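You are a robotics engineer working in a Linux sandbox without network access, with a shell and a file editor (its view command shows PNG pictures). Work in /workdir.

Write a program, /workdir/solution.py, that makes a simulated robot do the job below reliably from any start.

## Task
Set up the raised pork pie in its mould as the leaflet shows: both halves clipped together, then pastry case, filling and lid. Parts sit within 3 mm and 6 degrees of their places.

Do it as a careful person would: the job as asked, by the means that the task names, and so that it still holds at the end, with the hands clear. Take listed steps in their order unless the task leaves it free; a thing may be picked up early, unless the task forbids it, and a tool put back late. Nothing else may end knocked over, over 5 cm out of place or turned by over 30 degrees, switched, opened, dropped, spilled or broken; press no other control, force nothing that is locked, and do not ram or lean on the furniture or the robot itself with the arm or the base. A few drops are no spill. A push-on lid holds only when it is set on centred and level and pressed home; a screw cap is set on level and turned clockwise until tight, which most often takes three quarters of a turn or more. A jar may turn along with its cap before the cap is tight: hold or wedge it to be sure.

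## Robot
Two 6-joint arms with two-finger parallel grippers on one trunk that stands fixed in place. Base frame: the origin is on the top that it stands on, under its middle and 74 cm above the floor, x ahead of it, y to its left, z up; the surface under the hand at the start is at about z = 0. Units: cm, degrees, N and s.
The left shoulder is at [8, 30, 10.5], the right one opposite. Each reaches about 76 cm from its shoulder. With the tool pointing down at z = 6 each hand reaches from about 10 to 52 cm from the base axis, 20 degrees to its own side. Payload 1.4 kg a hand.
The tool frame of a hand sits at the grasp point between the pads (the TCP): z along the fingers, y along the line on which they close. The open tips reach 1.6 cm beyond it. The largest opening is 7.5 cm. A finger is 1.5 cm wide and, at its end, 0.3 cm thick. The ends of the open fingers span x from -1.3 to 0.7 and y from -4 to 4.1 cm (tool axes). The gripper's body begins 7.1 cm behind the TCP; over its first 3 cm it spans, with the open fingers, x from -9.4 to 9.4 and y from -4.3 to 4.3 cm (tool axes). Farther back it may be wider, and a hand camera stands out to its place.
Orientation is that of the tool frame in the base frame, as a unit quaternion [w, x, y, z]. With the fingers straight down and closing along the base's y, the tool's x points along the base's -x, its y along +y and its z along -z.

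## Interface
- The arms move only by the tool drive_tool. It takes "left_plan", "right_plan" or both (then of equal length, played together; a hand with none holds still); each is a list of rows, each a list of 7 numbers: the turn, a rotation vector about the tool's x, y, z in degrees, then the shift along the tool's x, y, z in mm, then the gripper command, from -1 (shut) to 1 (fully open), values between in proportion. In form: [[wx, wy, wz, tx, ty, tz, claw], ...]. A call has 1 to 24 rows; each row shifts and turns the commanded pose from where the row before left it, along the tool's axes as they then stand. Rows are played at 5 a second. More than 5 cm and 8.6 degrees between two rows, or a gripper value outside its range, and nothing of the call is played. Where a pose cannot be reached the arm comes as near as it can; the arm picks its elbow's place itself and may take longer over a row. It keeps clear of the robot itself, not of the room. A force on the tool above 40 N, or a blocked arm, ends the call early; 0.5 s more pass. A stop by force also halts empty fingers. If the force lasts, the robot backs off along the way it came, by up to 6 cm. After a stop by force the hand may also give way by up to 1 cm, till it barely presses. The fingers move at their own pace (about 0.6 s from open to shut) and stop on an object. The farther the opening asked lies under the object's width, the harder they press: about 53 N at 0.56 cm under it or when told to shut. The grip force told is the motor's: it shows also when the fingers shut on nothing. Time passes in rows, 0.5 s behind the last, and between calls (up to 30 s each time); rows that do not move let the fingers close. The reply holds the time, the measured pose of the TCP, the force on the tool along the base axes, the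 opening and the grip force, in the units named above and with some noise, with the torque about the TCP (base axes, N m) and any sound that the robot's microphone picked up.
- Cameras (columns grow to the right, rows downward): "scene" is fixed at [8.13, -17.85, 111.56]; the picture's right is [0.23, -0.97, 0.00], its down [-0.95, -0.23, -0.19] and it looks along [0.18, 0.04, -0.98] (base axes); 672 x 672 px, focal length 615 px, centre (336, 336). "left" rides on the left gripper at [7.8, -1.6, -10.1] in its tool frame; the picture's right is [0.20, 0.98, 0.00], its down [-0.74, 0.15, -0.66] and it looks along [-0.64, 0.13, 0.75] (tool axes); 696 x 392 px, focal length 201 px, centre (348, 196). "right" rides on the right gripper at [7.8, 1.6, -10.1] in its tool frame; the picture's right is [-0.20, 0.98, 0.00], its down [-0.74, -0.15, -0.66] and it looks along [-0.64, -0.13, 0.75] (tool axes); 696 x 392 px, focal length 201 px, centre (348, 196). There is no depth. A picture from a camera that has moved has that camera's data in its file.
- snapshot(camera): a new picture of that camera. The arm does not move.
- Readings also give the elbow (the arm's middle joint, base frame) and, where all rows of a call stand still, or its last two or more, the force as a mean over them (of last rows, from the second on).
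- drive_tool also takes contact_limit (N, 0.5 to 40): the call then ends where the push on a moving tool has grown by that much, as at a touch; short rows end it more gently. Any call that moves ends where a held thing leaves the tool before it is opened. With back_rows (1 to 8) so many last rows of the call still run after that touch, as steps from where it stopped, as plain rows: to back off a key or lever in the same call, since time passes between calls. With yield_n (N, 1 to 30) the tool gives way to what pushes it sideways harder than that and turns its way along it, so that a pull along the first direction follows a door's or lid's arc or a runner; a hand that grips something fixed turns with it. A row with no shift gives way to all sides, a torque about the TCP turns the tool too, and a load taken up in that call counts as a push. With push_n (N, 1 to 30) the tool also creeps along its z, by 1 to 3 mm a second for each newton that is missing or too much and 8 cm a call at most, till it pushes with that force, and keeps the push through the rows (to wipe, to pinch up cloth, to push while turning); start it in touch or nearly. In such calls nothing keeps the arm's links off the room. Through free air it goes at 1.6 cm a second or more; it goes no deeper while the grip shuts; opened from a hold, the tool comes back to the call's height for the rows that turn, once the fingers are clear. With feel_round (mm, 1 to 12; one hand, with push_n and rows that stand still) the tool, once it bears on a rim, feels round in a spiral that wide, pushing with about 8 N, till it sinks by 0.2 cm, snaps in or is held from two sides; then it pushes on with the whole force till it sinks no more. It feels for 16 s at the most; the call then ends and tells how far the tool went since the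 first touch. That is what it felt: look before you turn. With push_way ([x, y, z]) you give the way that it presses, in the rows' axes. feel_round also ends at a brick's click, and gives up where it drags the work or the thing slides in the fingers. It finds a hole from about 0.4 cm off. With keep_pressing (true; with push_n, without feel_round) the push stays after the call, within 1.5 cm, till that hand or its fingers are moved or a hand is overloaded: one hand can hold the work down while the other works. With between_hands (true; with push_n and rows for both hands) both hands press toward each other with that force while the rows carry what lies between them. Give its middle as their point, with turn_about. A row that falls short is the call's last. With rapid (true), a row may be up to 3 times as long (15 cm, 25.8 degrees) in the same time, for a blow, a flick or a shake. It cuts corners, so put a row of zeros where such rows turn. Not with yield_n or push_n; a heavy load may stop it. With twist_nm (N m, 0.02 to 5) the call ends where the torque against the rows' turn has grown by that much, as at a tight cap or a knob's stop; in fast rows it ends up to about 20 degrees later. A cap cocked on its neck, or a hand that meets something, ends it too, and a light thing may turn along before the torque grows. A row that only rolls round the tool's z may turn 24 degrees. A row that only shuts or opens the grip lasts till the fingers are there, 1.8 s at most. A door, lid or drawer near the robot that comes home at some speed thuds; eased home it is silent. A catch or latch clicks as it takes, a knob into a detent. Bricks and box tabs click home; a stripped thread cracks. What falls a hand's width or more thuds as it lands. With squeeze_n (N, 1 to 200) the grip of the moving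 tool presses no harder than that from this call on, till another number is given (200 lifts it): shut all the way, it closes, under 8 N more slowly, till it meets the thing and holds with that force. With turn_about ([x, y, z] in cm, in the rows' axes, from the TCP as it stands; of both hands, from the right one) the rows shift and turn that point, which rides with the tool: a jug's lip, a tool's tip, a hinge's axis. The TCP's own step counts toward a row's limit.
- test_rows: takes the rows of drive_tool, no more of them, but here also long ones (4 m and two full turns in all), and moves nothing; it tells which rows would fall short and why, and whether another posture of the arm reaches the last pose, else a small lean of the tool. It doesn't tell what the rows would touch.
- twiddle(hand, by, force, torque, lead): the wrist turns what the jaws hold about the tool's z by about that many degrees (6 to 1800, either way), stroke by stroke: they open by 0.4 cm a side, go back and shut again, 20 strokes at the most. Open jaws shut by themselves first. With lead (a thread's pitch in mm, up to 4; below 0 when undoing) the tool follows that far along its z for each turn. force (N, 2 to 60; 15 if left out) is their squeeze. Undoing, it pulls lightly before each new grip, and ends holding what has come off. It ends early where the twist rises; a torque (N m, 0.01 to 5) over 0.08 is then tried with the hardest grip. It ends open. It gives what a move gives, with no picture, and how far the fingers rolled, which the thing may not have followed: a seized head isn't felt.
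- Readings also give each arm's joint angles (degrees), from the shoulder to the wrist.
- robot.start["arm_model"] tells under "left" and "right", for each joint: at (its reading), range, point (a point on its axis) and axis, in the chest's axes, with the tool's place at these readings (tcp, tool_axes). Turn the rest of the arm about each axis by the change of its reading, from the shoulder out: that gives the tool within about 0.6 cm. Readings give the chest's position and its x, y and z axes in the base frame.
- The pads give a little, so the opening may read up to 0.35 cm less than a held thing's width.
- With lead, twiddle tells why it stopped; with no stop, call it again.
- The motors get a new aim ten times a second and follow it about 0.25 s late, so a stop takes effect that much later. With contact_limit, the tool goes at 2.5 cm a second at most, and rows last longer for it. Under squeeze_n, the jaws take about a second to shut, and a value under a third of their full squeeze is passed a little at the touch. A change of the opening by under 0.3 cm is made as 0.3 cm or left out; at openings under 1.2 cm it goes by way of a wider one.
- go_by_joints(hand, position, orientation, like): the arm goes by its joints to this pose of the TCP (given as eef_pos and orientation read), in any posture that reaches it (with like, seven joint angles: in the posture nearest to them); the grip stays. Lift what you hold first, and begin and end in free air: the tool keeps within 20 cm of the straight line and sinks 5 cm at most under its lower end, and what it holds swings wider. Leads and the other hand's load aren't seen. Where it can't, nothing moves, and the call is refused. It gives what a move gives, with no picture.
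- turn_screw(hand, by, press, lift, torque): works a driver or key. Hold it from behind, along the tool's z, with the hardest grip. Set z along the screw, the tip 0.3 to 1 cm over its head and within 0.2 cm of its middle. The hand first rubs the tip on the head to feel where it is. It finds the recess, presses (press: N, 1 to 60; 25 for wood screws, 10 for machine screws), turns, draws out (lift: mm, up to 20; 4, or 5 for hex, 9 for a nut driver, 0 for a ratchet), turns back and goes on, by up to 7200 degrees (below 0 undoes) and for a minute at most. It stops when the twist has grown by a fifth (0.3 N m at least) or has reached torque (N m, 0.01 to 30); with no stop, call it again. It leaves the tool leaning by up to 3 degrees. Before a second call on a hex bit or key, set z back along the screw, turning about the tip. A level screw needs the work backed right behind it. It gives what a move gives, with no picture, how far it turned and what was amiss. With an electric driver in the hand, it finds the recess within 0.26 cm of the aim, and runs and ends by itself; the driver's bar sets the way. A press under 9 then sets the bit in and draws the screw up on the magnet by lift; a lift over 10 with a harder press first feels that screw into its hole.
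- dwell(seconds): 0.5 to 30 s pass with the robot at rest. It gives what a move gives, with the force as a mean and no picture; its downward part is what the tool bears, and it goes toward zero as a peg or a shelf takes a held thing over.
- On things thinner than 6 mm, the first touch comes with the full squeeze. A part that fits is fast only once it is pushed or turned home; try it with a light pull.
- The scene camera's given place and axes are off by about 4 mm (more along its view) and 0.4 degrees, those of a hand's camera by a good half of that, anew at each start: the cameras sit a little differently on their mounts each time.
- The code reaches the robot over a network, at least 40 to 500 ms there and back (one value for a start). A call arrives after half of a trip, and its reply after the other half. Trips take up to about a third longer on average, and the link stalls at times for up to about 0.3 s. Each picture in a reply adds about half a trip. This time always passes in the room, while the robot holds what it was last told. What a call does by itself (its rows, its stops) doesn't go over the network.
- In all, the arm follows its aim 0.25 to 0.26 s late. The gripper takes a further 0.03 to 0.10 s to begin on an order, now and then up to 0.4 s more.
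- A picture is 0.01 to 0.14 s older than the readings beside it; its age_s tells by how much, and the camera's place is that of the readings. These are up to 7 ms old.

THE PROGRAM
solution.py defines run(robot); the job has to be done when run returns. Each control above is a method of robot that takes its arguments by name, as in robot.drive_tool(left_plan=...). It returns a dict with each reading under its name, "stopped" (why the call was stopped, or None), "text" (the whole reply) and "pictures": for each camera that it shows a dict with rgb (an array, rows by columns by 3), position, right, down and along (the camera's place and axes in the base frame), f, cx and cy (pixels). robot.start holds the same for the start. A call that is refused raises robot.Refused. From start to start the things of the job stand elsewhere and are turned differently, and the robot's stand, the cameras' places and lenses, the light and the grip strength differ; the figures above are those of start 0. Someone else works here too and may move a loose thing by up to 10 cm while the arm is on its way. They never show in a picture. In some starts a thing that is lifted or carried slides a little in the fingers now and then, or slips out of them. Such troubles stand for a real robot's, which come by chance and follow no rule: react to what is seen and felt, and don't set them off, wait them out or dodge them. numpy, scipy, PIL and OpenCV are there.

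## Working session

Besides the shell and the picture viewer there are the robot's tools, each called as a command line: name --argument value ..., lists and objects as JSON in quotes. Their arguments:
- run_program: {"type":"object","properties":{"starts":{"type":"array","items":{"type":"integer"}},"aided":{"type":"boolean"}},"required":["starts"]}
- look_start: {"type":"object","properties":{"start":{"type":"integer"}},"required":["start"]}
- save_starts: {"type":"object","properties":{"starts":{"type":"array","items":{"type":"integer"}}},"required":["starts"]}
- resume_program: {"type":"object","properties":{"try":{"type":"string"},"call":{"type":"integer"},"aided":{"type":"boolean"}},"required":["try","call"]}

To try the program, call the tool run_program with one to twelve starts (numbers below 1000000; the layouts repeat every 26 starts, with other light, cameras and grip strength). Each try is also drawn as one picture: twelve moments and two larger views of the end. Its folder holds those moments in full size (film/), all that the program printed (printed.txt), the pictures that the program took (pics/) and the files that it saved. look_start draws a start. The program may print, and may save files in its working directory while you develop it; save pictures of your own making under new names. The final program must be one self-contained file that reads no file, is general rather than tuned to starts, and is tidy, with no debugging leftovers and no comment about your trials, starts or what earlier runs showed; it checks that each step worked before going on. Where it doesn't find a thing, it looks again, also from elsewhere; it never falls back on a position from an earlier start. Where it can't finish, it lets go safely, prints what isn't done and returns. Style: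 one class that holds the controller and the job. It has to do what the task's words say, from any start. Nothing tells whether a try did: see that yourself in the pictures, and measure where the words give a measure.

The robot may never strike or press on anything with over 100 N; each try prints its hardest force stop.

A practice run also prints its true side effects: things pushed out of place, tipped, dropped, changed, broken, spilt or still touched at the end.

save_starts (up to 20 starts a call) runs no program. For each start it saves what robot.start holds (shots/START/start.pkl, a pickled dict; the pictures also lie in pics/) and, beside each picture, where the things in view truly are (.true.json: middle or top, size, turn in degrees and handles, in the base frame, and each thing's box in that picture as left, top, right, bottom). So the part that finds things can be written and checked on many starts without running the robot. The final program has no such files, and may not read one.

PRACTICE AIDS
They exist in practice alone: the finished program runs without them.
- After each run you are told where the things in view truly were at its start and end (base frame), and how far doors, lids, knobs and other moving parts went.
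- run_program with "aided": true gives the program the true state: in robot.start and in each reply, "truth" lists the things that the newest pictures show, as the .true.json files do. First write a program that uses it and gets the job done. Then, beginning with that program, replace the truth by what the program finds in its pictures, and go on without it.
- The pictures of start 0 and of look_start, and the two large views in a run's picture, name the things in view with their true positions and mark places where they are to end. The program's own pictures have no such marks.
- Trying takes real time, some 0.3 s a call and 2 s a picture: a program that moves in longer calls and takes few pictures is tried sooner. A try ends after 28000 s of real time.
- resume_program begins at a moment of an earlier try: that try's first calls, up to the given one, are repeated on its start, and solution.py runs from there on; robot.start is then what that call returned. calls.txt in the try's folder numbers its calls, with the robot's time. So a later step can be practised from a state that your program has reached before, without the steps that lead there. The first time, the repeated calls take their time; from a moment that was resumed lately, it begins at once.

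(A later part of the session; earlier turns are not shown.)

```bash
cd /workdir && cat src/c_vision.py
```

```text
# ---------------------------------------------------------------- pictures

def white_balance(rgb):
    """Gains that make the light, nearly colourless parts of a picture grey."""
    pixels = rgb[::4, ::4].reshape(-1, 3).astype(np.float32)
    bright = pixels.max(1)
    pale = pixels[(bright > 70) & (bright < 245) & (pixels.min(1) > 0.65 * bright)]
    gains = np.median(pale.mean(1, keepdims=True) / pale, axis=0) if len(pale) > 50 else np.ones(3)
    return gains.astype(np.float32)


def view_of(picture, gains):
    """A picture with its camera.

    `riders` (in the camera's frame) and `blockers` hide what is behind them; a `mask` does, too.
    """
    pose = frame(picture['position'])
    u, _, w = np.linalg.svd(np.array([picture['right'], picture['down'], picture['along']]).T)
    pose[:3, :3] = u @ w
    image = cv2.GaussianBlur(picture['rgb'].astype(np.float32) * gains, (0, 0), 0.6)
    return Record(pose=pose, focal=picture['f'], image=image, riders=[], blockers=[], mask=None,
                  centre=np.array([picture['cx'], picture['cy']]) - 0.5)


def pixels_of(view, points):
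    """Where points of the camera's frame lie in the picture."""
    return points[..., :2] / np.maximum(points[..., 2:], 0.5) * view.focal + view.centre


def sample(image, pixels):
    pixels = pixels.astype(np.float32)
    return cv2.remap(image, pixels[..., 0], pixels[..., 1], cv2.INTER_LINEAR,
                     borderMode=cv2.BORDER_REPLICATE)


def hidden_by(mesh, pose, points):
    """Which points lie behind the mesh; both are given in the camera's frame."""
    hidden = np.zeros(len(points), bool)
    near = norm(np.cross(unit(points), apply(pose, mesh.middle))) < mesh.radius
    if near.any():
        facing = mesh.normals @ inv(pose)[:3, 3] - mesh.levels > 1e-3
        triangles = apply(pose, mesh.corners)[mesh.faces[facing]]
        shares = np.linalg.inv(triangles.transpose(0, 2, 1)).reshape(-1, 3) @ points[near].T
        shares = shares.reshape(len(triangles), 3, near.sum())
        behind = shares.sum(1) > 1 + 0.12 / norm(points[near])
        hidden[near] = ((shares.min(1) > 0) & behind).any(0)
    return hidden


def in_sight(view, points, blockers):
    """Which points of the room show in the picture."""
    to_camera = inv(view.pose)
    points = apply(to_camera, points)
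    pixels = pixels_of(view, points)
    limits = np.array(view.image.shape[1::-1]) - 4
    shown = (points[:, 2] > 2) & (pixels > 3).all(1) & (pixels < limits).all(1)
    if view.mask is not None:
        shown[shown] = view.mask[tuple(pixels[shown].round().astype(int).T[::-1])] > 0
    for mesh, pose in view.riders + [(mesh, to_camera @ pose) for mesh, pose in blockers]:
        shown[shown] = ~hidden_by(mesh, pose, points[shown])
    return shown


def outline(view, mesh, pose, step=3.0):
    """Points, `step` pixels apart, and directions along the edges that face the camera."""
    eye = apply(inv(pose), view.pose[:3, 3])
    facing = (mesh.normals @ eye > mesh.levels)[mesh.sides]
    drawn = facing[:, 0] != facing[:, 1]
    if not mesh.rim_only:
        drawn |= mesh.sharp & facing.any(1)
    starts, ends = mesh.corners[mesh.edges[drawn]].transpose(1, 0, 2)
    lengths = norm(ends - starts) * view.focal / np.maximum(norm((starts + ends) / 2 - eye), 8)
    along = np.r_[0, np.cumsum(lengths)]
    marks = np.arange(step / 2, along[-1], step)
    edge = np.searchsorted(along, marks) - 1
    points = starts[edge] + ((marks - along[edge]) / lengths[edge])[:, None] * (ends - starts)[edge]
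    directions = unit(ends - starts)[edge]
    outward = mesh.normals[mesh.sides[drawn]].sum(1)[edge]
    directions[(np.cross(points - eye, directions) * outward).sum(1) < 0] *= -1
    unhidden = ~hidden_by(mesh, inv(view.pose) @ pose, apply(inv(view.pose) @ pose, points))
    return points[unhidden], directions[unhidden]


def edge_normals(view, pose, points, directions):
    """The outline's points in the camera's frame, and its outward normals in the picture."""
    pose = inv(view.pose) @ pose
    points = apply(pose, points)
    return points, unit(np.cross(points, directions @ pose[:3, :3].T)[:, :2])


def nearest_edges(view, pixels, normals, reach, cue):
    """How far along each normal the best edge lies, and how clear it is (0 to 1)."""
    steps = np.arange(-2 * reach - 3, 2 * reach + 3.01, 0.5)
    line = pixels[:, None] + steps[:, None] * normals[:, None]
    aside = normals[:, None, ::-1] * (1, -1)
    colours = sum(sample(view.image, line + side * aside) for side in (-1, 0, 1)) / 3
    slope = norm(colours[:, 2:] - colours[:, :-2])
    before, here, after = slope[:, 2:-4], slope[:, 3:-3], slope[:, 4:-2]
    clarity = here / (here + 8) * ((here >= before) & (here > after) & (here > 2.5))
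    if cue:
        clarity = clarity * cue(colours[:, :-8], colours[:, 8:])
    steps = steps[4:-4]
    best = np.arange(len(pixels)), (clarity * np.exp(-0.5 * (steps / reach) ** 2)).argmax(1)
    curve = np.minimum(before[best] - 2 * here[best] + after[best], -1e-3)
    between = np.clip(0.25 * (before[best] - after[best]) / curve, -0.25, 0.25)
    return steps[best[1]] + between, clarity[best]


def body(mesh, pose, doubt, pivot=None, start=None):
    """An unknown pose: `doubt` is its spread along and about the axes of the pivot frame."""
    if pivot is None:
        pivot = frame(apply(pose, mesh.middle))
    return Record(mesh=mesh, guess=pose, pose=pose if start is None else start, pivot=pivot,
                  weight=1 / np.square(doubt), support=0.0, shown=0.0, agreement=np.zeros(0),
                  rates=np.zeros((0, 6)))


def pixel_rates(view, mover, points, normals):
    """How far the points move along the normals for each cm and degree of the mover."""
    to_pivot = inv(mover.pivot) @ view.pose
    rates = np.c_[normals, -(normals * points[:, :2]).sum(1) / points[:, 2]]
    rates = rates * (view.focal / points[:, 2:]) @ to_pivot[:3, :3].T
    return np.c_[rates, np.radians(np.cross(apply(to_pivot, points), rates))]


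def fit(view, bodies, reaches, camera=None):
    """Moves the bodies, and the camera if it is given as one, till outlines and edges agree.

    Each body is left with its `support` by edges and the share of its outline that is `shown`.
    """
    movers = bodies + ([camera] if camera else [])
    weights = np.concatenate([mover.weight for mover in movers])
    for turn, reach in enumerate(reaches):
        if turn % 3 == 0:
            for one in bodies:
                points, directions = outline(view, one.mesh, one.pose)
                others = [(other.mesh, other.pose) for other in bodies if other is not one]
                shown = in_sight(view, apply(one.pose, points), view.blockers + others)
                one.outline = points[shown], directions[shown]
                one.shown, one.support = shown.sum() / max(len(shown), 1), 0.0
        seen, rates, offsets, clarities = [], [], [], []
        for index, one in enumerate(bodies):
            if len(one.outline[0]) < 4:
                continue
            points, normals = edge_normals(view, one.pose, *one.outline)
            offset, clarity = nearest_edges(view, pixels_of(view, points), normals, reach,
                                            one.mesh.cue)
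            rate = np.zeros((len(points), len(weights)))
            rate[:, 6 * index:6 * index + 6] = pixel_rates(view, one, points, normals)
            if camera:
                rate[:, -6:] = -pixel_rates(view, camera, points, normals)
            seen.append(one)
            rates.append(rate)
            offsets.append(offset)
            clarities.append(clarity)
        if not seen:
            return
        rate, offset, clarity = (np.concatenate(rows) for rows in (rates, offsets, clarities))
        strays = [inv(mover.pivot) @ mover.pose @ inv(mover.guess) @ mover.pivot for mover in movers]
        stray = np.concatenate([np.r_[pose[:3, 3], rotvec(pose)] for pose in strays])
        step = np.zeros(len(weights))
        for scale in (1, 0.6, 0.4):
            trust = clarity / (reach * (1 + ((offset - rate @ step) / (scale * reach)) ** 2)) ** 2
            step = np.linalg.solve((rate.T * trust) @ rate + np.diag(weights),
                                   (rate.T * trust) @ offset - weights * stray)
        for mover, move in zip(movers, step.reshape(-1, 6)):
            mover.pose = mover.pivot @ frame(move[:3], move[3:]) @ inv(mover.pivot) @ mover.pose
        if camera:
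            view.pose = camera.pose
        for one, rate, offset, clarity in zip(seen, rates, offsets, clarities):
            one.agreement = clarity * np.exp(-0.5 * ((offset - rate @ step) / 0.7) ** 2)
            one.support, one.rates = one.agreement.mean(), rate


def tint_share(view, kind, pose):
    """How much of what shows of a thing at this pose has its colour."""
    points = apply(pose, kind.mesh.middle + 0.92 * (kind.points[::7] - kind.mesh.middle))
    points = points[in_sight(view, points, view.blockers)]
    if not len(points):
        return 0.0
    pixels = pixels_of(view, apply(inv(view.pose), points))
    return float(kind.tint(sample(view.image, pixels[None])).mean())


def unexplained(view, known, board):
    """A mask of the picture without the known things, the board's border and other long lines."""
    mask = np.ones(view.image.shape[:2], np.float32)
    to_camera = inv(view.pose)
    for mesh, pose in view.riders + [(mesh, to_camera @ pose) for mesh, pose in known]:
        corners = apply(pose, mesh.corners)
        if corners[:, 2].min() > 1:
            hull = cv2.convexHull(pixels_of(view, corners).round().astype(np.int32))
            cv2.fillConvexPoly(mask, hull, 0)
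    border = apply(to_camera @ board, outline(view, BOARD_ROUGH, board, step=1.5)[0])
    for pixel in pixels_of(view, border[border[:, 2] > 1]).round().astype(int).tolist():
        cv2.circle(mask, pixel, 1, 0, -1)
    length = 17 * view.focal / min(norm((board - view.pose)[:3, 3]), 1.3 * view.pose[2, 3])
    lines = cv2.HoughLinesP(cv2.Canny(np.clip(view.image, 0, 255).astype(np.uint8), 25, 50), 1,
                            math.pi / 720, int(0.5 * length), None, length, 6)
    for x0, y0, x1, y1 in [] if lines is None else lines.reshape(-1, 4).tolist():
        cv2.line(mask, (x0, y0), (x1, y1), 0, 2)
    return cv2.erode(mask, np.ones((3, 3)))


def edge_maps(view, blur):
    """How clear the edges are in each of eight directions."""
    dx, dy = (cv2.Sobel(view.image, cv2.CV_32F, *order) / 8 for order in ((1, 0), (0, 1)))
    slopes = np.array([norm(dx * math.cos(angle) + dy * math.sin(angle))
                       for angle in np.arange(8) * math.pi / 8])
    strongest = slopes.max(0) + 1e-6
    clarity = ramp(slopes / strongest, 0.75, 0.97) * ramp(strongest, 2, 16) ** 0.7 * view.mask
    return np.array([cv2.GaussianBlur(layer, (0, 0), blur) for layer in clarity.astype(np.float32)])


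def likely_poses(view, kind, spots, spacing, at_rest, count):
    """The poses near the spots, standing or lying, that best explain edges and colours."""
    to_camera = inv(view.pose)
    scale = view.focal / norm(np.mean(spots, axis=0) - view.pose[:3, 3])
    edges = edge_maps(view, blur=max(1.0, 0.22 * scale))
    tint = kind.tint(view.image) * view.mask
    limits = np.array(tint.shape[::-1]) - 1

    def lookup(points, offsets):
        pixels = pixels_of(view, points + (offsets @ to_camera[:3, :3].T)[:, None])
        return tuple(np.clip(pixels.round().astype(int), 0, limits).transpose(2, 0, 1)[::-1])

    promise = (cv2.GaussianBlur(edges.sum(0), (0, 0), 2 * scale)
               * cv2.GaussianBlur(tint, (0, 0), 2 * scale))
    promise = promise[lookup(apply(to_camera, [(0, 0, 3)]), spots)][:, 0]
    edges -= 0.7 * edges.mean(0)
    grid = square_grid(spacing / 2, 0.4)
    inner = kind.points[::len(kind.points) // 25]
    found = []
    for spot, rest in itertools.product(spots[np.argsort(-promise)[:4 * count]], kind.rests):
        for yaw in range(0, 360 // len(kind.twins if rest[2, 2] > 0.5 else kind.flips), 10):
            flat = frame(spot, (0, 0, yaw)) @ rest @ frame(-kind.centre)
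            poses = [at_rest(kind, flat)]
            if spacing > 2 and not is_flat(poses[0]):
                poses.append(shift(z=BOARD_TOP - apply(flat, kind.mesh.corners)[:, 2].min()) @ flat)
            for pose in poses:
                points, normals = edge_normals(view, pose, *outline(view, kind.mesh, pose, 0.6 * scale))
                layers = np.round(np.arctan2(*normals.T[::-1]) * 8 / math.pi).astype(int) % 8
                scores = edges[(layers, *lookup(points, grid))].sum(1) / max(len(points), 1)
                scores *= 0.1 + tint[lookup(apply(to_camera @ pose, inner), grid)].mean(1)
                found.append((scores.max(), frame(grid[scores.argmax()]) @ pose))
    best = []
    for _, pose in sorted(found, key=lambda entry: -entry[0]):
        if all(gap > 1.5 or angle > 25 for gap, angle in (apart(pose, other) for other in best)):
            best.append(pose)
            if len(best) == count:
                break
    return best


def rated_fit(view, kind, guess, doubt, reach):
    """A guess refined by edges up to `reach` cm off, with a `rating` between 0 and 1."""
    scale = view.focal / norm(guess[:3, 3] - view.pose[:3, 3])
    found = body(kind.mesh, guess, doubt)
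    fit(view, [found], np.maximum(1, reach * scale * np.array([1, 0.7, 0.5, 0.3, 0.15, 0])))
    found.tinted = min(1, tint_share(view, kind, found.pose) / kind.tinted)
    found.rating = found.support * min(1, found.shown / 0.6) * found.tinted
    return found


def clip_looks(view, pose):
    """How well a clip at this pose explains the dark slot and the pale cap in the picture."""
    pose = inv(view.pose) @ pose
    end = np.sign(inv(pose)[0, 3])
    stripes = [np.linspace((0.8 * end, y, 2.5), (0.8 * end, y, 4.8), 8) for y in (0, -0.45, 0.45)]
    middle, *sides = sample(view.image, pixels_of(view, apply(pose, stripes))).mean((1, 2)) + 1
    cap = sample(view.image, pixels_of(view, apply(pose, [oblong(-0.65, 0.65, -0.45, 0.45, 5.6)])))
    pale = ramp(cap[..., 1] / (cap[..., 0] + 1), 0.55, 0.75) * is_brass(cap)
    return 0.2 * pale.mean() - 0.15 * end * ramp(1 - middle / min(sides), 0.08, 0.3)
```

```bash
cd /workdir && cat src/d_see.py
```

```text
# ---------------------------------------------------------------- the job

PEGS = [shift(-13, -9.5, BOARD_TOP), shift(13, -9.5, BOARD_TOP)]  # on the board, as the clips stand
PLATE, BOSS, REST = 0.3, 0.4, 0.8  # heights of the base's plate, the boss on it and the lid's rest
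LID_REST = shift(20, -0.5, BOARD_TOP + REST)
BOARD_POINTS = np.vstack([surface_points(solid(*pieces), spacing) for spacing, pieces in [
    (0.5, [block(x - 0.4, x + 0.4, -9.8, -9.2, 1.5, 3.5) for x in (-13, 13)]),
    (0.8, [[oval(3.6, 2.2, z, 12) + (20, -0.5, 0) for z in (1.5, 2.3)]]),
    (0.8, [block(-28, 28, y, y + 0.01, 1.49, 1.5) for y in (-14, 14)]),
    (0.8, [block(x, x + 0.01, -14, 14, 1.49, 1.5) for x in (-28, 28)])]])
POLE_POINTS, FOOT_POINTS, LINK_POINTS = (surface_points(cover, 2.0)
                                         for cover in (POLE, FOOT_COVER, LINK_COVER))
FOODS = (CASE, FILLING, LID)
PLACES = {HALF.name: shift(z=PLATE), CLIP.name: shift(x=6.15, z=PLATE),  # on the base, or opposite
          CASE.name: shift(z=PLATE + BOSS), FILLING.name: shift(z=PLATE + BOSS + 0.5),
          LID.name: shift(z=PLATE + BOSS + 5.6 - LID.mouth)}
RESTING = (0.6, 0.6, 0.03, 0.4, 0.4, 8)  # spreads of a pose: cm along and degrees about x, y, z
CLOSE = (0.3, 0.3, 0.04, 1, 1, 4)
LOOSE = (0.3, 0.3, 0.3, 4, 4, 4)
ASKEW = (1, 1, 1, 12, 12, 12)
FLAT = (0.3, 0.3, 0.01, 0.05, 0.05, 3)
TURNING = (0.3, 0.3, 0.01, 0.05, 0.05, 10)
WIDE = (0.6, 0.6, 0.01, 0.05, 0.05, 5)
SNUG = (0.04, 0.04, 0.01, 0.05, 0.05, 0.5)
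FIXED = np.full(6, 1e-3)
SURE, LIKELY = 0.3, 0.37  # ratings from which a thing counts as seen: where expected, and anywhere
NEAR, FAR, EXACT = (3, 2, 1.5, 1, 1, 1), (8, 6, 4, 3, 2, 1.5, 1, 1, 1), (1.5, 1, 1)  # edge searches, px


class Setback(Exception):
    """A step did not work; the job looks again and goes on from what it finds."""


class PieMaker:
    """Drives the two arms and does the job."""

    def __init__(self, robot):
        self.robot = robot
        self.gains = {camera: white_balance(picture['rgb'])
                      for camera, picture in robot.start['pictures'].items()}
        self.hands = [self.new_hand(side) for side in ('right', 'left')]
        self.board = None
        self.tried_grips = []  # on the part that is next
        self.mirages = []  # (kind, place) of what a closer look did not bear out
        self.base = Record(kind=BASE, pose=None, placed=False)
        self.parts = [Record(kind=sort, pose=None, placed=False, tries=0, doubts=0, dropped=False,
                             put_in=False, left_at=None, fell=None)
                      for sort in (HALF, HALF, CLIP, CLIP, CASE, FILLING, LID)]

    def new_hand(self, side):
        """An arm's state. True joints = read + offset; read joints settle at aim + sag."""
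        start = self.robot.start
        hand = Record(side=side, arm=arm_geometry(start, side), offset=np.zeros(6), sag=np.zeros(6),
                      usual_sag=np.zeros(6), opening=7.5, part=None, sunk=False, bumped=False, mounts=[],
                      last_look=np.full(6, np.inf))
        self.take_readings(hand, start)
        hand.aim = hand.read.copy()
        camera = view_of(start['pictures'][side], self.gains[side])
        hand.mount = hand.given_mount = inv(hand.pose) @ camera.pose
        return hand

    def other(self, hand):
        return self.hands[hand is self.hands[0]]

    def take_readings(self, hand, reply):
        pose = frame(reply[hand.side + '_eef_pos'])
        pose[:3, :3] = Rotation.from_quat(np.roll(reply[hand.side + '_orientation'], -1)).as_matrix()
        hand.read = joints_for(hand.arm, pose)
        hand.pose = tool_at(hand.arm, hand.read + hand.offset)
        hand.width = reply[hand.side + '_gripper_width']
        hand.force = np.array(reply[hand.side + '_force'])

    # ------------------------------------------------------------ seeing

    def snapshot(self, camera):
        return view_of(self.robot.snapshot(camera=camera)['pictures'][camera], self.gains[camera])

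    def ground(self, points):
        """Height of the table, the board, the lid's rest or the base under each point."""
        heights = BOARD_TOP * (np.abs(apply(inv(self.board), points)[..., :2]) < (28, 14)).all(-1)
        heights += REST * (norm(apply(inv(self.board @ LID_REST), points)[..., :2] / (3.6, 2.2)) < 1)
        if self.base.pose is not None:
            on_base = apply(inv(self.base.pose), points)[..., :2]
            heights += PLATE * (np.abs(on_base) < (8, 4.5)).all(-1)
            heights += BOSS * (norm(on_base / (4.3, 2.9)) < 1)
        return heights

    def standing(self, leave_out=()):
        """The parts that are known and not in a hand."""
        return [part for part in [self.base] + self.parts if part.pose is not None
                and not any(part is other for other in [*leave_out, *(h.part for h in self.hands)])]

    def robot_covers(self, looking=None):
        """Rough shapes of the arms and the camera's pole, for what they hide."""
        covers = [(POLE, np.eye(4))]
        for hand in self.hands:
            covers += self.arm_covers(hand, hand.read + hand.offset)[:2 if hand is looking else None]
        return covers

    def arm_covers(self, hand, joints):
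        upper, fore, _, tool = links_at(hand.arm, joints)
        return ([(FOOT_COVER, frame(hand.arm.foot)), (LINK_COVER, upper), (LINK_COVER, fore)]
                + [(mesh, tool @ at) for mesh, at in self.hand_covers(hand)])

    @staticmethod
    def hand_covers(hand):
        return [(HAND_COVER, np.eye(4))] + [(cover, shift(y=side * (hand.width / 2 - 0.05)))
                                            for side, cover in FINGER_COVERS.items()]

    def focus(self, view, parts):
        """Lets all but these parts count as hiding what is behind them."""
        view.blockers = view.covers + [(part.kind.mesh, part.pose) for part in self.standing(parts)]
        view.mask = None

    def find_board(self, view):
        """The red board's pose from a picture, or None."""
        red = cv2.morphologyEx((is_red(view.image) > 0.9).astype(np.uint8), cv2.MORPH_OPEN,
                               np.ones((7, 7)))
        count, labels, stats, _ = cv2.connectedComponentsWithStats(red)
        if count < 2:
            return None
        areas = stats[1:, cv2.CC_STAT_AREA]
        rows, columns = np.nonzero(np.isin(labels, 1 + np.flatnonzero(areas > 0.06 * areas.max())))
        rays = np.c_[(np.c_[columns, rows] - view.centre) / view.focal, np.ones(len(rows))]
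        rays = rays @ view.pose[:3, :3].T
        points = view.pose[:3, 3] + rays * (BOARD_TOP - view.pose[2, 3]) / rays[:, 2:]
        centre, size, angle = cv2.minAreaRect(points[:, :2].astype(np.float32))
        angle = (angle + 90 * (size[0] < size[1])) % 180 - 180
        guesses = [frame((*centre, 0), (0, 0, angle + turn)) @ shift(x=x, y=y) for turn in (0, -4, 4)
                   for x in (0, max(size) / 2 - 28, 28 - max(size) / 2)
                   for y in (0, min(size) / 2 - 14, 14 - min(size) / 2)]
        bodies = [body(BOARD_ROUGH, guess, (3, 3, 1, 0.3, 0.3, 5)) for guess in guesses]
        for one in bodies:
            fit(view, [one], (8, 6, 4, 3, 2, 1.5))
        best = max(bodies, key=lambda one: one.support)
        return levelled(best.pose, 0) if best.support > 0.25 else None

    def register(self, view, unsure):
        """Corrects the camera's pose by the board; gives the board's fit."""
        self.focus(view, [self.base] if self.base.pose is not None else [])
        reaches = np.maximum(2.5, unsure * np.array([16, 12, 9, 6, 4, 3]))
        fit(view, [body(BOARD_ROUGH, self.board, FIXED)], reaches, view.camera)
        board = body(BOARD, self.board, FIXED)
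        fit(view, [board], (2, 1.5, 1), view.camera)
        return board

    def pin_down(self, view):
        """The board's long edges leave the camera free along them; the mould pins it down."""
        marks = [self.base] + [part for part in self.parts if part.placed]
        self.focus(view, marks)
        found, tries = view.pose, []
        for along in np.arange(-3, 3.1, 0.6):
            view.pose = view.camera.pose = frame(along * self.board[:3, 0]) @ found
            bodies = [body(part.kind.mesh, part.pose, SNUG) for part in marks]
            bodies.append(body(BOARD, self.board, FIXED))
            fit(view, bodies, (4, 2.5, 1.5, 1), view.camera)
            merit = sum((one.agreement - 0.25).sum() for one in bodies)
            tries.append((merit - 3 * apart(found, view.pose)[0] ** 2, view.pose))
        view.pose = view.camera.pose = max(tries, key=lambda entry: entry[0])[1]

    def follow(self, view, parts, doubt, searches):
        """Fits parts along with the board and the camera, by the best of some edge searches."""
        self.focus(view, parts)
        start, tries = view.pose, []
        for reaches in searches:
            view.pose = view.camera.pose = start
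            bodies = [body(part.kind.mesh, part.pose, doubt) for part in parts]
            bodies.append(body(BOARD, self.board, FIXED))
            fit(view, bodies, reaches, view.camera)
            tries.append((sum(one.support for one in bodies), view.pose, bodies))
        _, view.pose, bodies = max(tries, key=lambda entry: entry[0])
        view.camera.pose = view.pose
        for part, found in zip(parts, bodies):
            part.support, part.shown = found.support, found.shown
            if found.support > 0.25 and found.shown > 0.12:
                self.relocate(part, found.pose)

    def relocate(self, part, pose):
        """Notes a new pose of a thing. What is on the base goes with it."""
        if part is self.base and part.pose is not None:
            for other in self.standing([part]):
                if other.placed or self.is_down(other):
                    other.pose = pose @ inv(part.pose) @ other.pose
        part.pose = pose

    def scene_view(self, anew=False):
        view = self.snapshot('scene')
        view.blockers = view.covers = self.robot_covers()
        if anew:
            board = self.find_board(view)
            if board is None:
                raise Setback('the board is not in sight')
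            self.board = board
        view.camera = body(BOARD, view.pose, (0.7, 0.7, 0.7, 0.5, 0.5, 0.5), view.pose)
        self.register(view, 0.4)
        return view

    def at_rest(self, sort, pose):
        """Where a thing that is let down at this pose comes to rest."""
        if sort is BASE:
            return levelled(pose, BOARD_TOP)
        for turn in range(5):
            if is_flat(pose):
                pose = laid_flat(pose, apply(pose, sort.centre))
            points = apply(pose, sort.points)
            ground = self.ground(points)
            lifts = ground - points[:, 2]
            pose = shift(z=lifts.max()) @ pose
            if turn == 4 or (is_flat(pose) and np.ptp(ground) == 0):
                break
            centre = apply(pose, sort.centre)
            planes = ConvexHull(np.c_[points[:, :2] - centre[:2], lifts][lifts > lifts.max() - 2],
                                qhull_options='QJ').equations
            planes = planes[planes[:, 2] > 0.8]
            normal = planes[np.argmin(-planes[:, 3] / planes[:, 2]), :3] if len(planes) else UP
            if normal[2] > 0.9999:
                break
            pose = swung(pose, centre, UP, normal)
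        return pose @ sort.flips[-1] if pose[2, 2] < -0.5 else pose

    def resting_fit(self, view, sort, guesses):
        """The best fit of a resting thing near one of the guesses, also tipped over the edge."""
        poses = []
        for guess in guesses:
            centre = apply(guess, sort.centre)
            flat = laid_flat(guess, centre)
            place = apply(inv(self.board), centre)[:2]
            outward = self.board[:3, :2] @ (np.sign(place) * (np.abs(place) > (26.5, 12.5)))
            for start in (flat, guess, frame(outward) @ flat, frame(-outward) @ flat):
                pose = self.at_rest(sort, start)
                if all(np.dot(apart(pose, other), (2, 0.25)) > 1 for other in poses):
                    poses.append(pose)
        fits = sorted((rated_fit(view, sort, pose, RESTING, 0.7) for pose in poses),
                      key=lambda found: -found.rating)
        poses = [self.at_rest(sort, found.pose) for found in fits[:3]]
        return max((rated_fit(view, sort, pose, FLAT if is_flat(pose) else CLOSE, 0.35)
                    for pose in poses), key=lambda found: found.rating)

    def search(self, view, part, centre, radius):
        """Looks for a part all round a point; gives its best fit, or None."""
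        spots = apply(self.board, [(3.625 * x, 3.75 * y, 0) for x in range(-14, 15)
                                   for y in range(-8, 5)])
        spots = spots[(spots[:, 0] > 8) & (np.abs(spots - centre)[:, :2] < radius + 2).all(1)]
        spots[:, 2] = self.ground(spots)
        self.focus(view, [part])
        spots = spots[in_sight(view, spots + (0, 0, 3), view.covers)]
        if not len(spots):
            return None
        view.mask, best = unexplained(view, view.blockers, self.board), None
        for spacing in (3.6, 1.2):
            guesses = likely_poses(view, part.kind, spots, spacing, self.at_rest,
                                   8 if radius > 8 else 4)
            guesses = [pose for pose in guesses if not self.is_mirage(part.kind, pose)]
            if not guesses:
                break
            found = self.resting_fit(view, part.kind, guesses)
            best = found if not best or found.rating > best.rating else best
            if best.rating > 0.55:
                break
            spots = np.vstack([apply(pose, part.kind.centre) + square_grid(1.2, 1.2)
                               for pose in guesses[:3 if radius > 8 else 1]])
            spots[:, 2] = self.ground(spots)
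        return best

    def is_mirage(self, sort, pose):
        return any(other is sort and norm(apply(pose, sort.centre) - place) < 2.5
                   for other, place in self.mirages)

    def first_guess(self, part):
        """Where the board has a place for a part, else None."""
        if part.kind is CLIP:
            return self.board @ PEGS[part is self.parts[3]]
        if part.kind is LID:
            return self.board @ LID_REST
        return self.board @ shift(z=BOARD_TOP) if part.kind is BASE else None

    def take_stock(self, view):
        """Checks everything in a picture, and searches for what is missing."""
        loose = [part for part in [self.base] + self.to_do()[::-1]
                 if not self.is_down(part) and not any(part is hand.part for hand in self.hands)]
        missing = []
        for part in loose:
            guess = part.pose if part.pose is not None else self.first_guess(part)
            self.focus(view, [part])
            found = guess is not None and rated_fit(view, part.kind, guess, RESTING, 0.4)
            if found and found.rating >= SURE:
                if part.pose is None or apart(part.pose, found.pose)[0] > 0.8:
                    self.relocate(part, found.pose)
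            elif part.pose is None or found.shown > 0.7:
                missing.append(part)
                if part is not self.base:
                    part.pose = None
        for part in missing:
            found = self.search(view, part, self.board[:3, 3], 44)
            if found and found.rating >= LIKELY:
                self.relocate(part, found.pose)
        for part in self.parts:
            if part.placed and part.kind is not FILLING and part.doubts < 2:
                self.check_stay(view, part)

    def check_stay(self, view, part):
        """Has a placed part looked at again if it shows better somewhere else."""
        self.focus(view, [part])
        here = rated_fit(view, part.kind, part.pose, FLAT, 0.2)
        stray = self.search(view, part, part.pose[:3, 3], 14) if here.support < 0.55 else None
        if (stray and stray.rating > max(0.4, 1.2 * here.support)
                and norm(apply(stray.pose - part.pose, part.kind.centre)) > 1):
            print(f'The {part.kind.name} seems to have left its place.')
            part.placed, part.doubts = False, part.doubts + 1

    def look(self, hand, *stages):
        """Takes a picture from a hand, and updates the hand and what it holds.

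        Each stage, given as (parts, doubt, searches), then updates the poses of those parts.
        """
        view = self.snapshot(hand.side)
        view.pose = hand.pose @ hand.mount
        view.covers = self.robot_covers(looking=hand)
        if hand.part is None and hand.width > 5 and len(hand.mounts) < 5:
            self.calibrate_mount(hand, view)
        view.riders = [(mesh, inv(hand.mount) @ at) for mesh, at in self.hand_covers(hand)]
        if hand.part:
            self.check_hold(hand, view)
            view.riders.append((hand.mesh, inv(hand.mount) @ hand.hold))
        unsure = 0.25 + 0.75 * ramp(np.abs(hand.read - hand.last_look).max(), 3, 40)
        view.camera = body(BOARD, view.pose, unsure * np.array([1, 1, 1, 3.5, 3.5, 3.5]),
                           hand.pose @ shift(z=-13))
        if self.register(view, unsure).support > SURE:
            hand.last_look = hand.read
        if unsure > 0.5 and self.base.pose is not None and norm((hand.pose - self.base.pose)[:2, 3]) < 11:
            self.pin_down(view)
        for parts, doubt, searches in stages:
            if parts:
                self.follow(view, parts, doubt, searches)
        self.locate(hand, view.pose @ inv(hand.mount))
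        return view

    @staticmethod
    def locate(hand, pose):
        """Notes where the tool truly is."""
        hand.pose, hand.offset = pose, joints_for(hand.arm, pose) - hand.read

    def watch_mould(self, hand, anew=False):
        """Looks from a hand at the base, and at the halves and the case if they are on it."""
        self.look(hand, ([self.base], WIDE, [NEAR, FAR]) if anew else ([self.base], FLAT, [NEAR]),
                  ([self.base] + self.placed(HALF) + self.placed(CASE), SNUG, [EXACT]))

    @staticmethod
    def on_its_own(part):
        """The stage of a look that follows one loose part."""
        return [part], FLAT if is_flat(part.pose) else CLOSE, [NEAR, FAR]

    def calibrate_mount(self, hand, view):
        """Finds where the camera sits on the hand from the outlines of the open fingers."""
        view.pose = hand.given_mount
        fingers = [body(FINGERS[side], shift(y=side * hand.width / 2), FIXED)
                   for side in (1, -1)]
        view.blockers = [(HAND_COVER, shift(z=1.9))]
        fit(view, fingers, (4, 3, 2, 1.5, 1, 1),
            body(BOARD, view.pose, (0.15, 0.1, 0.3, 0.1, 0.1, 0.1), view.pose))
        if min(finger.support for finger in fingers) > 0.4:
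            hand.mounts.append(view.pose[:3, 3])
            hand.mount = hand.given_mount.copy()
            hand.mount[:3, 3] = np.median(hand.mounts, axis=0)
        view.pose = hand.pose @ hand.mount

    def check_hold(self, hand, view):
        """Measures how the part sits in the fingers, where it may have twisted or slid down."""
        sort, pads = hand.part.kind, hand.pose @ shift(x=-0.5, z=0.8)
        view.blockers = [(part.kind.mesh, part.pose) for part in self.standing()]
        if sort.squeeze < 10:
            hand.mesh = squashed(sort.mesh, hand.grasp[1, :3], (hand.width + 0.08) / hand.grip.width)

        def attempt(origin, drop=0.0, swing=0.0, roll=0.0, twist=(0, 0, 0)):
            slide = frame(-drop * self.way_out(hand.pose)) @ pads @ spin(y=swing) @ inv(pads)
            slide = turned_about(slide, pads[:3, 3], roll * self.way_out(hand.pose))
            held = body(hand.mesh, slide @ origin.guess, sort.play, pads,
                        start=pads @ spin(*twist) @ inv(pads) @ slide @ origin.pose)
            fit(view, [held], (2.5, 1.5, 1, 1))
            held.slip = origin.slip + abs(drop) + abs(swing) / 4 + abs(roll) / 8
            strain = rotvec(inv(pads) @ held.pose @ inv(held.guess) @ pads) / sort.play[3:]
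            telling = 0.15 + ramp(np.abs(held.rates[:, 2]), 1, 6)
            held.merit = (telling @ (held.agreement - 0.2) * (0.93 if held.slip else 1)
                          - 0.8 * held.slip - 0.3 * strain @ strain)
            return held

        def best(origin, changes):
            return max([origin] + [attempt(origin, **change) for change in changes],
                       key=lambda held: held.merit)

        drops = [dict(drop=drop) for drop in (-0.3, 0.25, -0.6, 0.5, 0.75, 1, 1.25, 1.5, 1.8)]
        twists = [dict(twist=sign * turn) for turn in np.diag(sort.play[3:]) for sign in (1.3, -1.3)]
        if sort in (CASE, FILLING):
            twists += [dict(roll=-5.5), dict(roll=5.5)]
        held = attempt(Record(guess=hand.pose @ hand.grasp, pose=hand.pose @ hand.hold, slip=0))
        held = best(held, twists if hand.sunk else twists + drops)
        if (hand.bumped or held.slip) and not hand.sunk and sort is not FILLING:
            held = best(held, [dict(swing=swing, drop=drop) for swing in (-12, -8, -4, 4, 8, 12)
                               for drop in (0, -0.3)])
        held = best(held, twists if hand.sunk else twists + drops[:2])
        hand.support = held.support
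        if held.support > 0.2:
            hand.hold, hand.grasp = inv(hand.pose) @ held.pose, inv(hand.pose) @ held.guess

    def is_near_place(self, part, limits):
        return (part is not self.base and part.pose is not None and self.base.pose is not None
                and np.less(self.misfit(part), limits).all())

    def is_at_mould(self, part):
        return self.is_near_place(part, (6, 45) if part.kind in FOODS else (3, 25))

    def is_down(self, part):
        """Whether a part has gone into its place, even if it is a little off."""
        return self.is_near_place(part, (0.7, 10))

    def seated_fit(self, view, part):
        """The best fit of a part that is in its place, where it is half hidden, or perched above."""
        sort, place = part.kind, self.place_near(part.kind, part.pose)

        def best(starts, doubt, reach):
            fits = [rated_fit(view, sort, start, doubt, reach) for start in starts]
            return max(fits, key=lambda found: found.support * found.tinted)

        starts = [place @ shift(x, y) for x, y in ((0, 0), (0.3, 0), (-0.3, 0), (0, 0.3), (0, -0.3))]
        down = best([levelled(part.pose, place[2, 3]), *starts], FLAT, 0.2)
        perched = best([part.pose] + [shift(z=up) @ down.pose for up in (0.7, 1.5, 2.5)], LOOSE, 0.4)
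        found = perched if perched.support > max(1.3 * down.support, 0.42) else down
        found.rating = (found.support + sort.allowance) * found.tinted ** 2
        return found

    def askew_fit(self, view, part):
        """The best fit of a part that has fallen onto the mould and is caught on its rim."""
        sort, place = part.kind, self.place_near(part.kind, part.pose)
        middle = apply(place, sort.mesh.middle)
        starts = [frame(aside + up * UP) @ turned_about(place, middle, turn)
                  for aside in square_grid(1.5, 1.5) for up in np.arange(1, sort.mouth + 1.1, 1.4)
                  for turn in square_grid(18, 18)]
        for doubt, reach, count in ((ASKEW, 0.9, 16), (ASKEW, 0.7, 5), (LOOSE, 0.4, 1)):
            fits = sorted((rated_fit(view, sort, start, doubt, reach) for start in starts),
                          key=lambda found: -found.rating)
            starts = [found.pose for found in fits[:count]]
        return fits[0]

    def facing_fit(self, view, part, pose):
        """The best fit of a clip, whose outline is much the same however it is turned."""
        known = self.first_guess(part) if part.left_at is None else part.left_at

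        def merit(found):
            gap, angle = apart(known, found.pose)
            return found.support + clip_looks(view, found.pose) + 0.15 * (gap < 1 and angle < 15)

        if tilt(pose) < 45:
            turn = heading(known) - heading(pose)
            poses = [pose @ spin(z=turn + yaw) for yaw in range(0, 360, 20)]
        else:
            poses = [pose @ end @ spin(z=roll) for end in (np.eye(4), shift(z=5.6) @ spin(y=180))
                     for roll in range(0, 360, 90)]
            poses = [shift(z=apply(pose, CLIP.mesh.corners)[:, 2].min()
                           - apply(other, CLIP.mesh.corners)[:, 2].min()) @ other for other in poses]
        return max((rated_fit(view, CLIP, other, TURNING, 0.3) for other in poses), key=merit)

    def inspect(self, hand, part):
        """Finds a part in a close picture, also if it has been moved or has fallen."""
        sort = part.kind
        at_mould = self.is_at_mould(part) and (part.put_in or sort is not HALF)
        view = self.look(hand, ([self.base] if at_mould else [], FLAT, [NEAR]))
        self.focus(view, [part])
        found = first = (self.seated_fit(view, part) if at_mould
                         else self.resting_fit(view, sort, [part.pose]))
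        searches = [(0.5, lambda: self.search(view, part, part.pose[:3, 3], 3)),
                    (0.4, lambda: rated_fit(view, sort, part.pose, LOOSE, 0.6)),
                    (0.5, lambda: at_mould and sort in FOODS and self.askew_fit(view, part)),
                    (0.4, lambda: self.search(view, part, part.pose[:3, 3], 12))]
        for enough, search in searches:
            other = found.rating < enough and search()
            if other and other.rating > 1.15 * found.rating:
                found = other
        if found.rating < SURE:
            self.give_up_on(part, 'is not where it was')
        part.pose = found.pose
        if found is not first or not at_mould:
            if sort is CLIP:
                part.pose = self.facing_fit(view, part, part.pose).pose
            self.follow(view, *self.on_its_own(part))
            self.locate(hand, view.pose @ inv(hand.mount))
        return view

    def give_up_on(self, part, reason):
        """Drops what was taken for a part, so that the next search looks elsewhere first."""
        self.mirages.append((part.kind, apply(part.pose, part.kind.centre)))
        part.pose = None
        raise Setback(f'the {part.kind.name} {reason}')
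```

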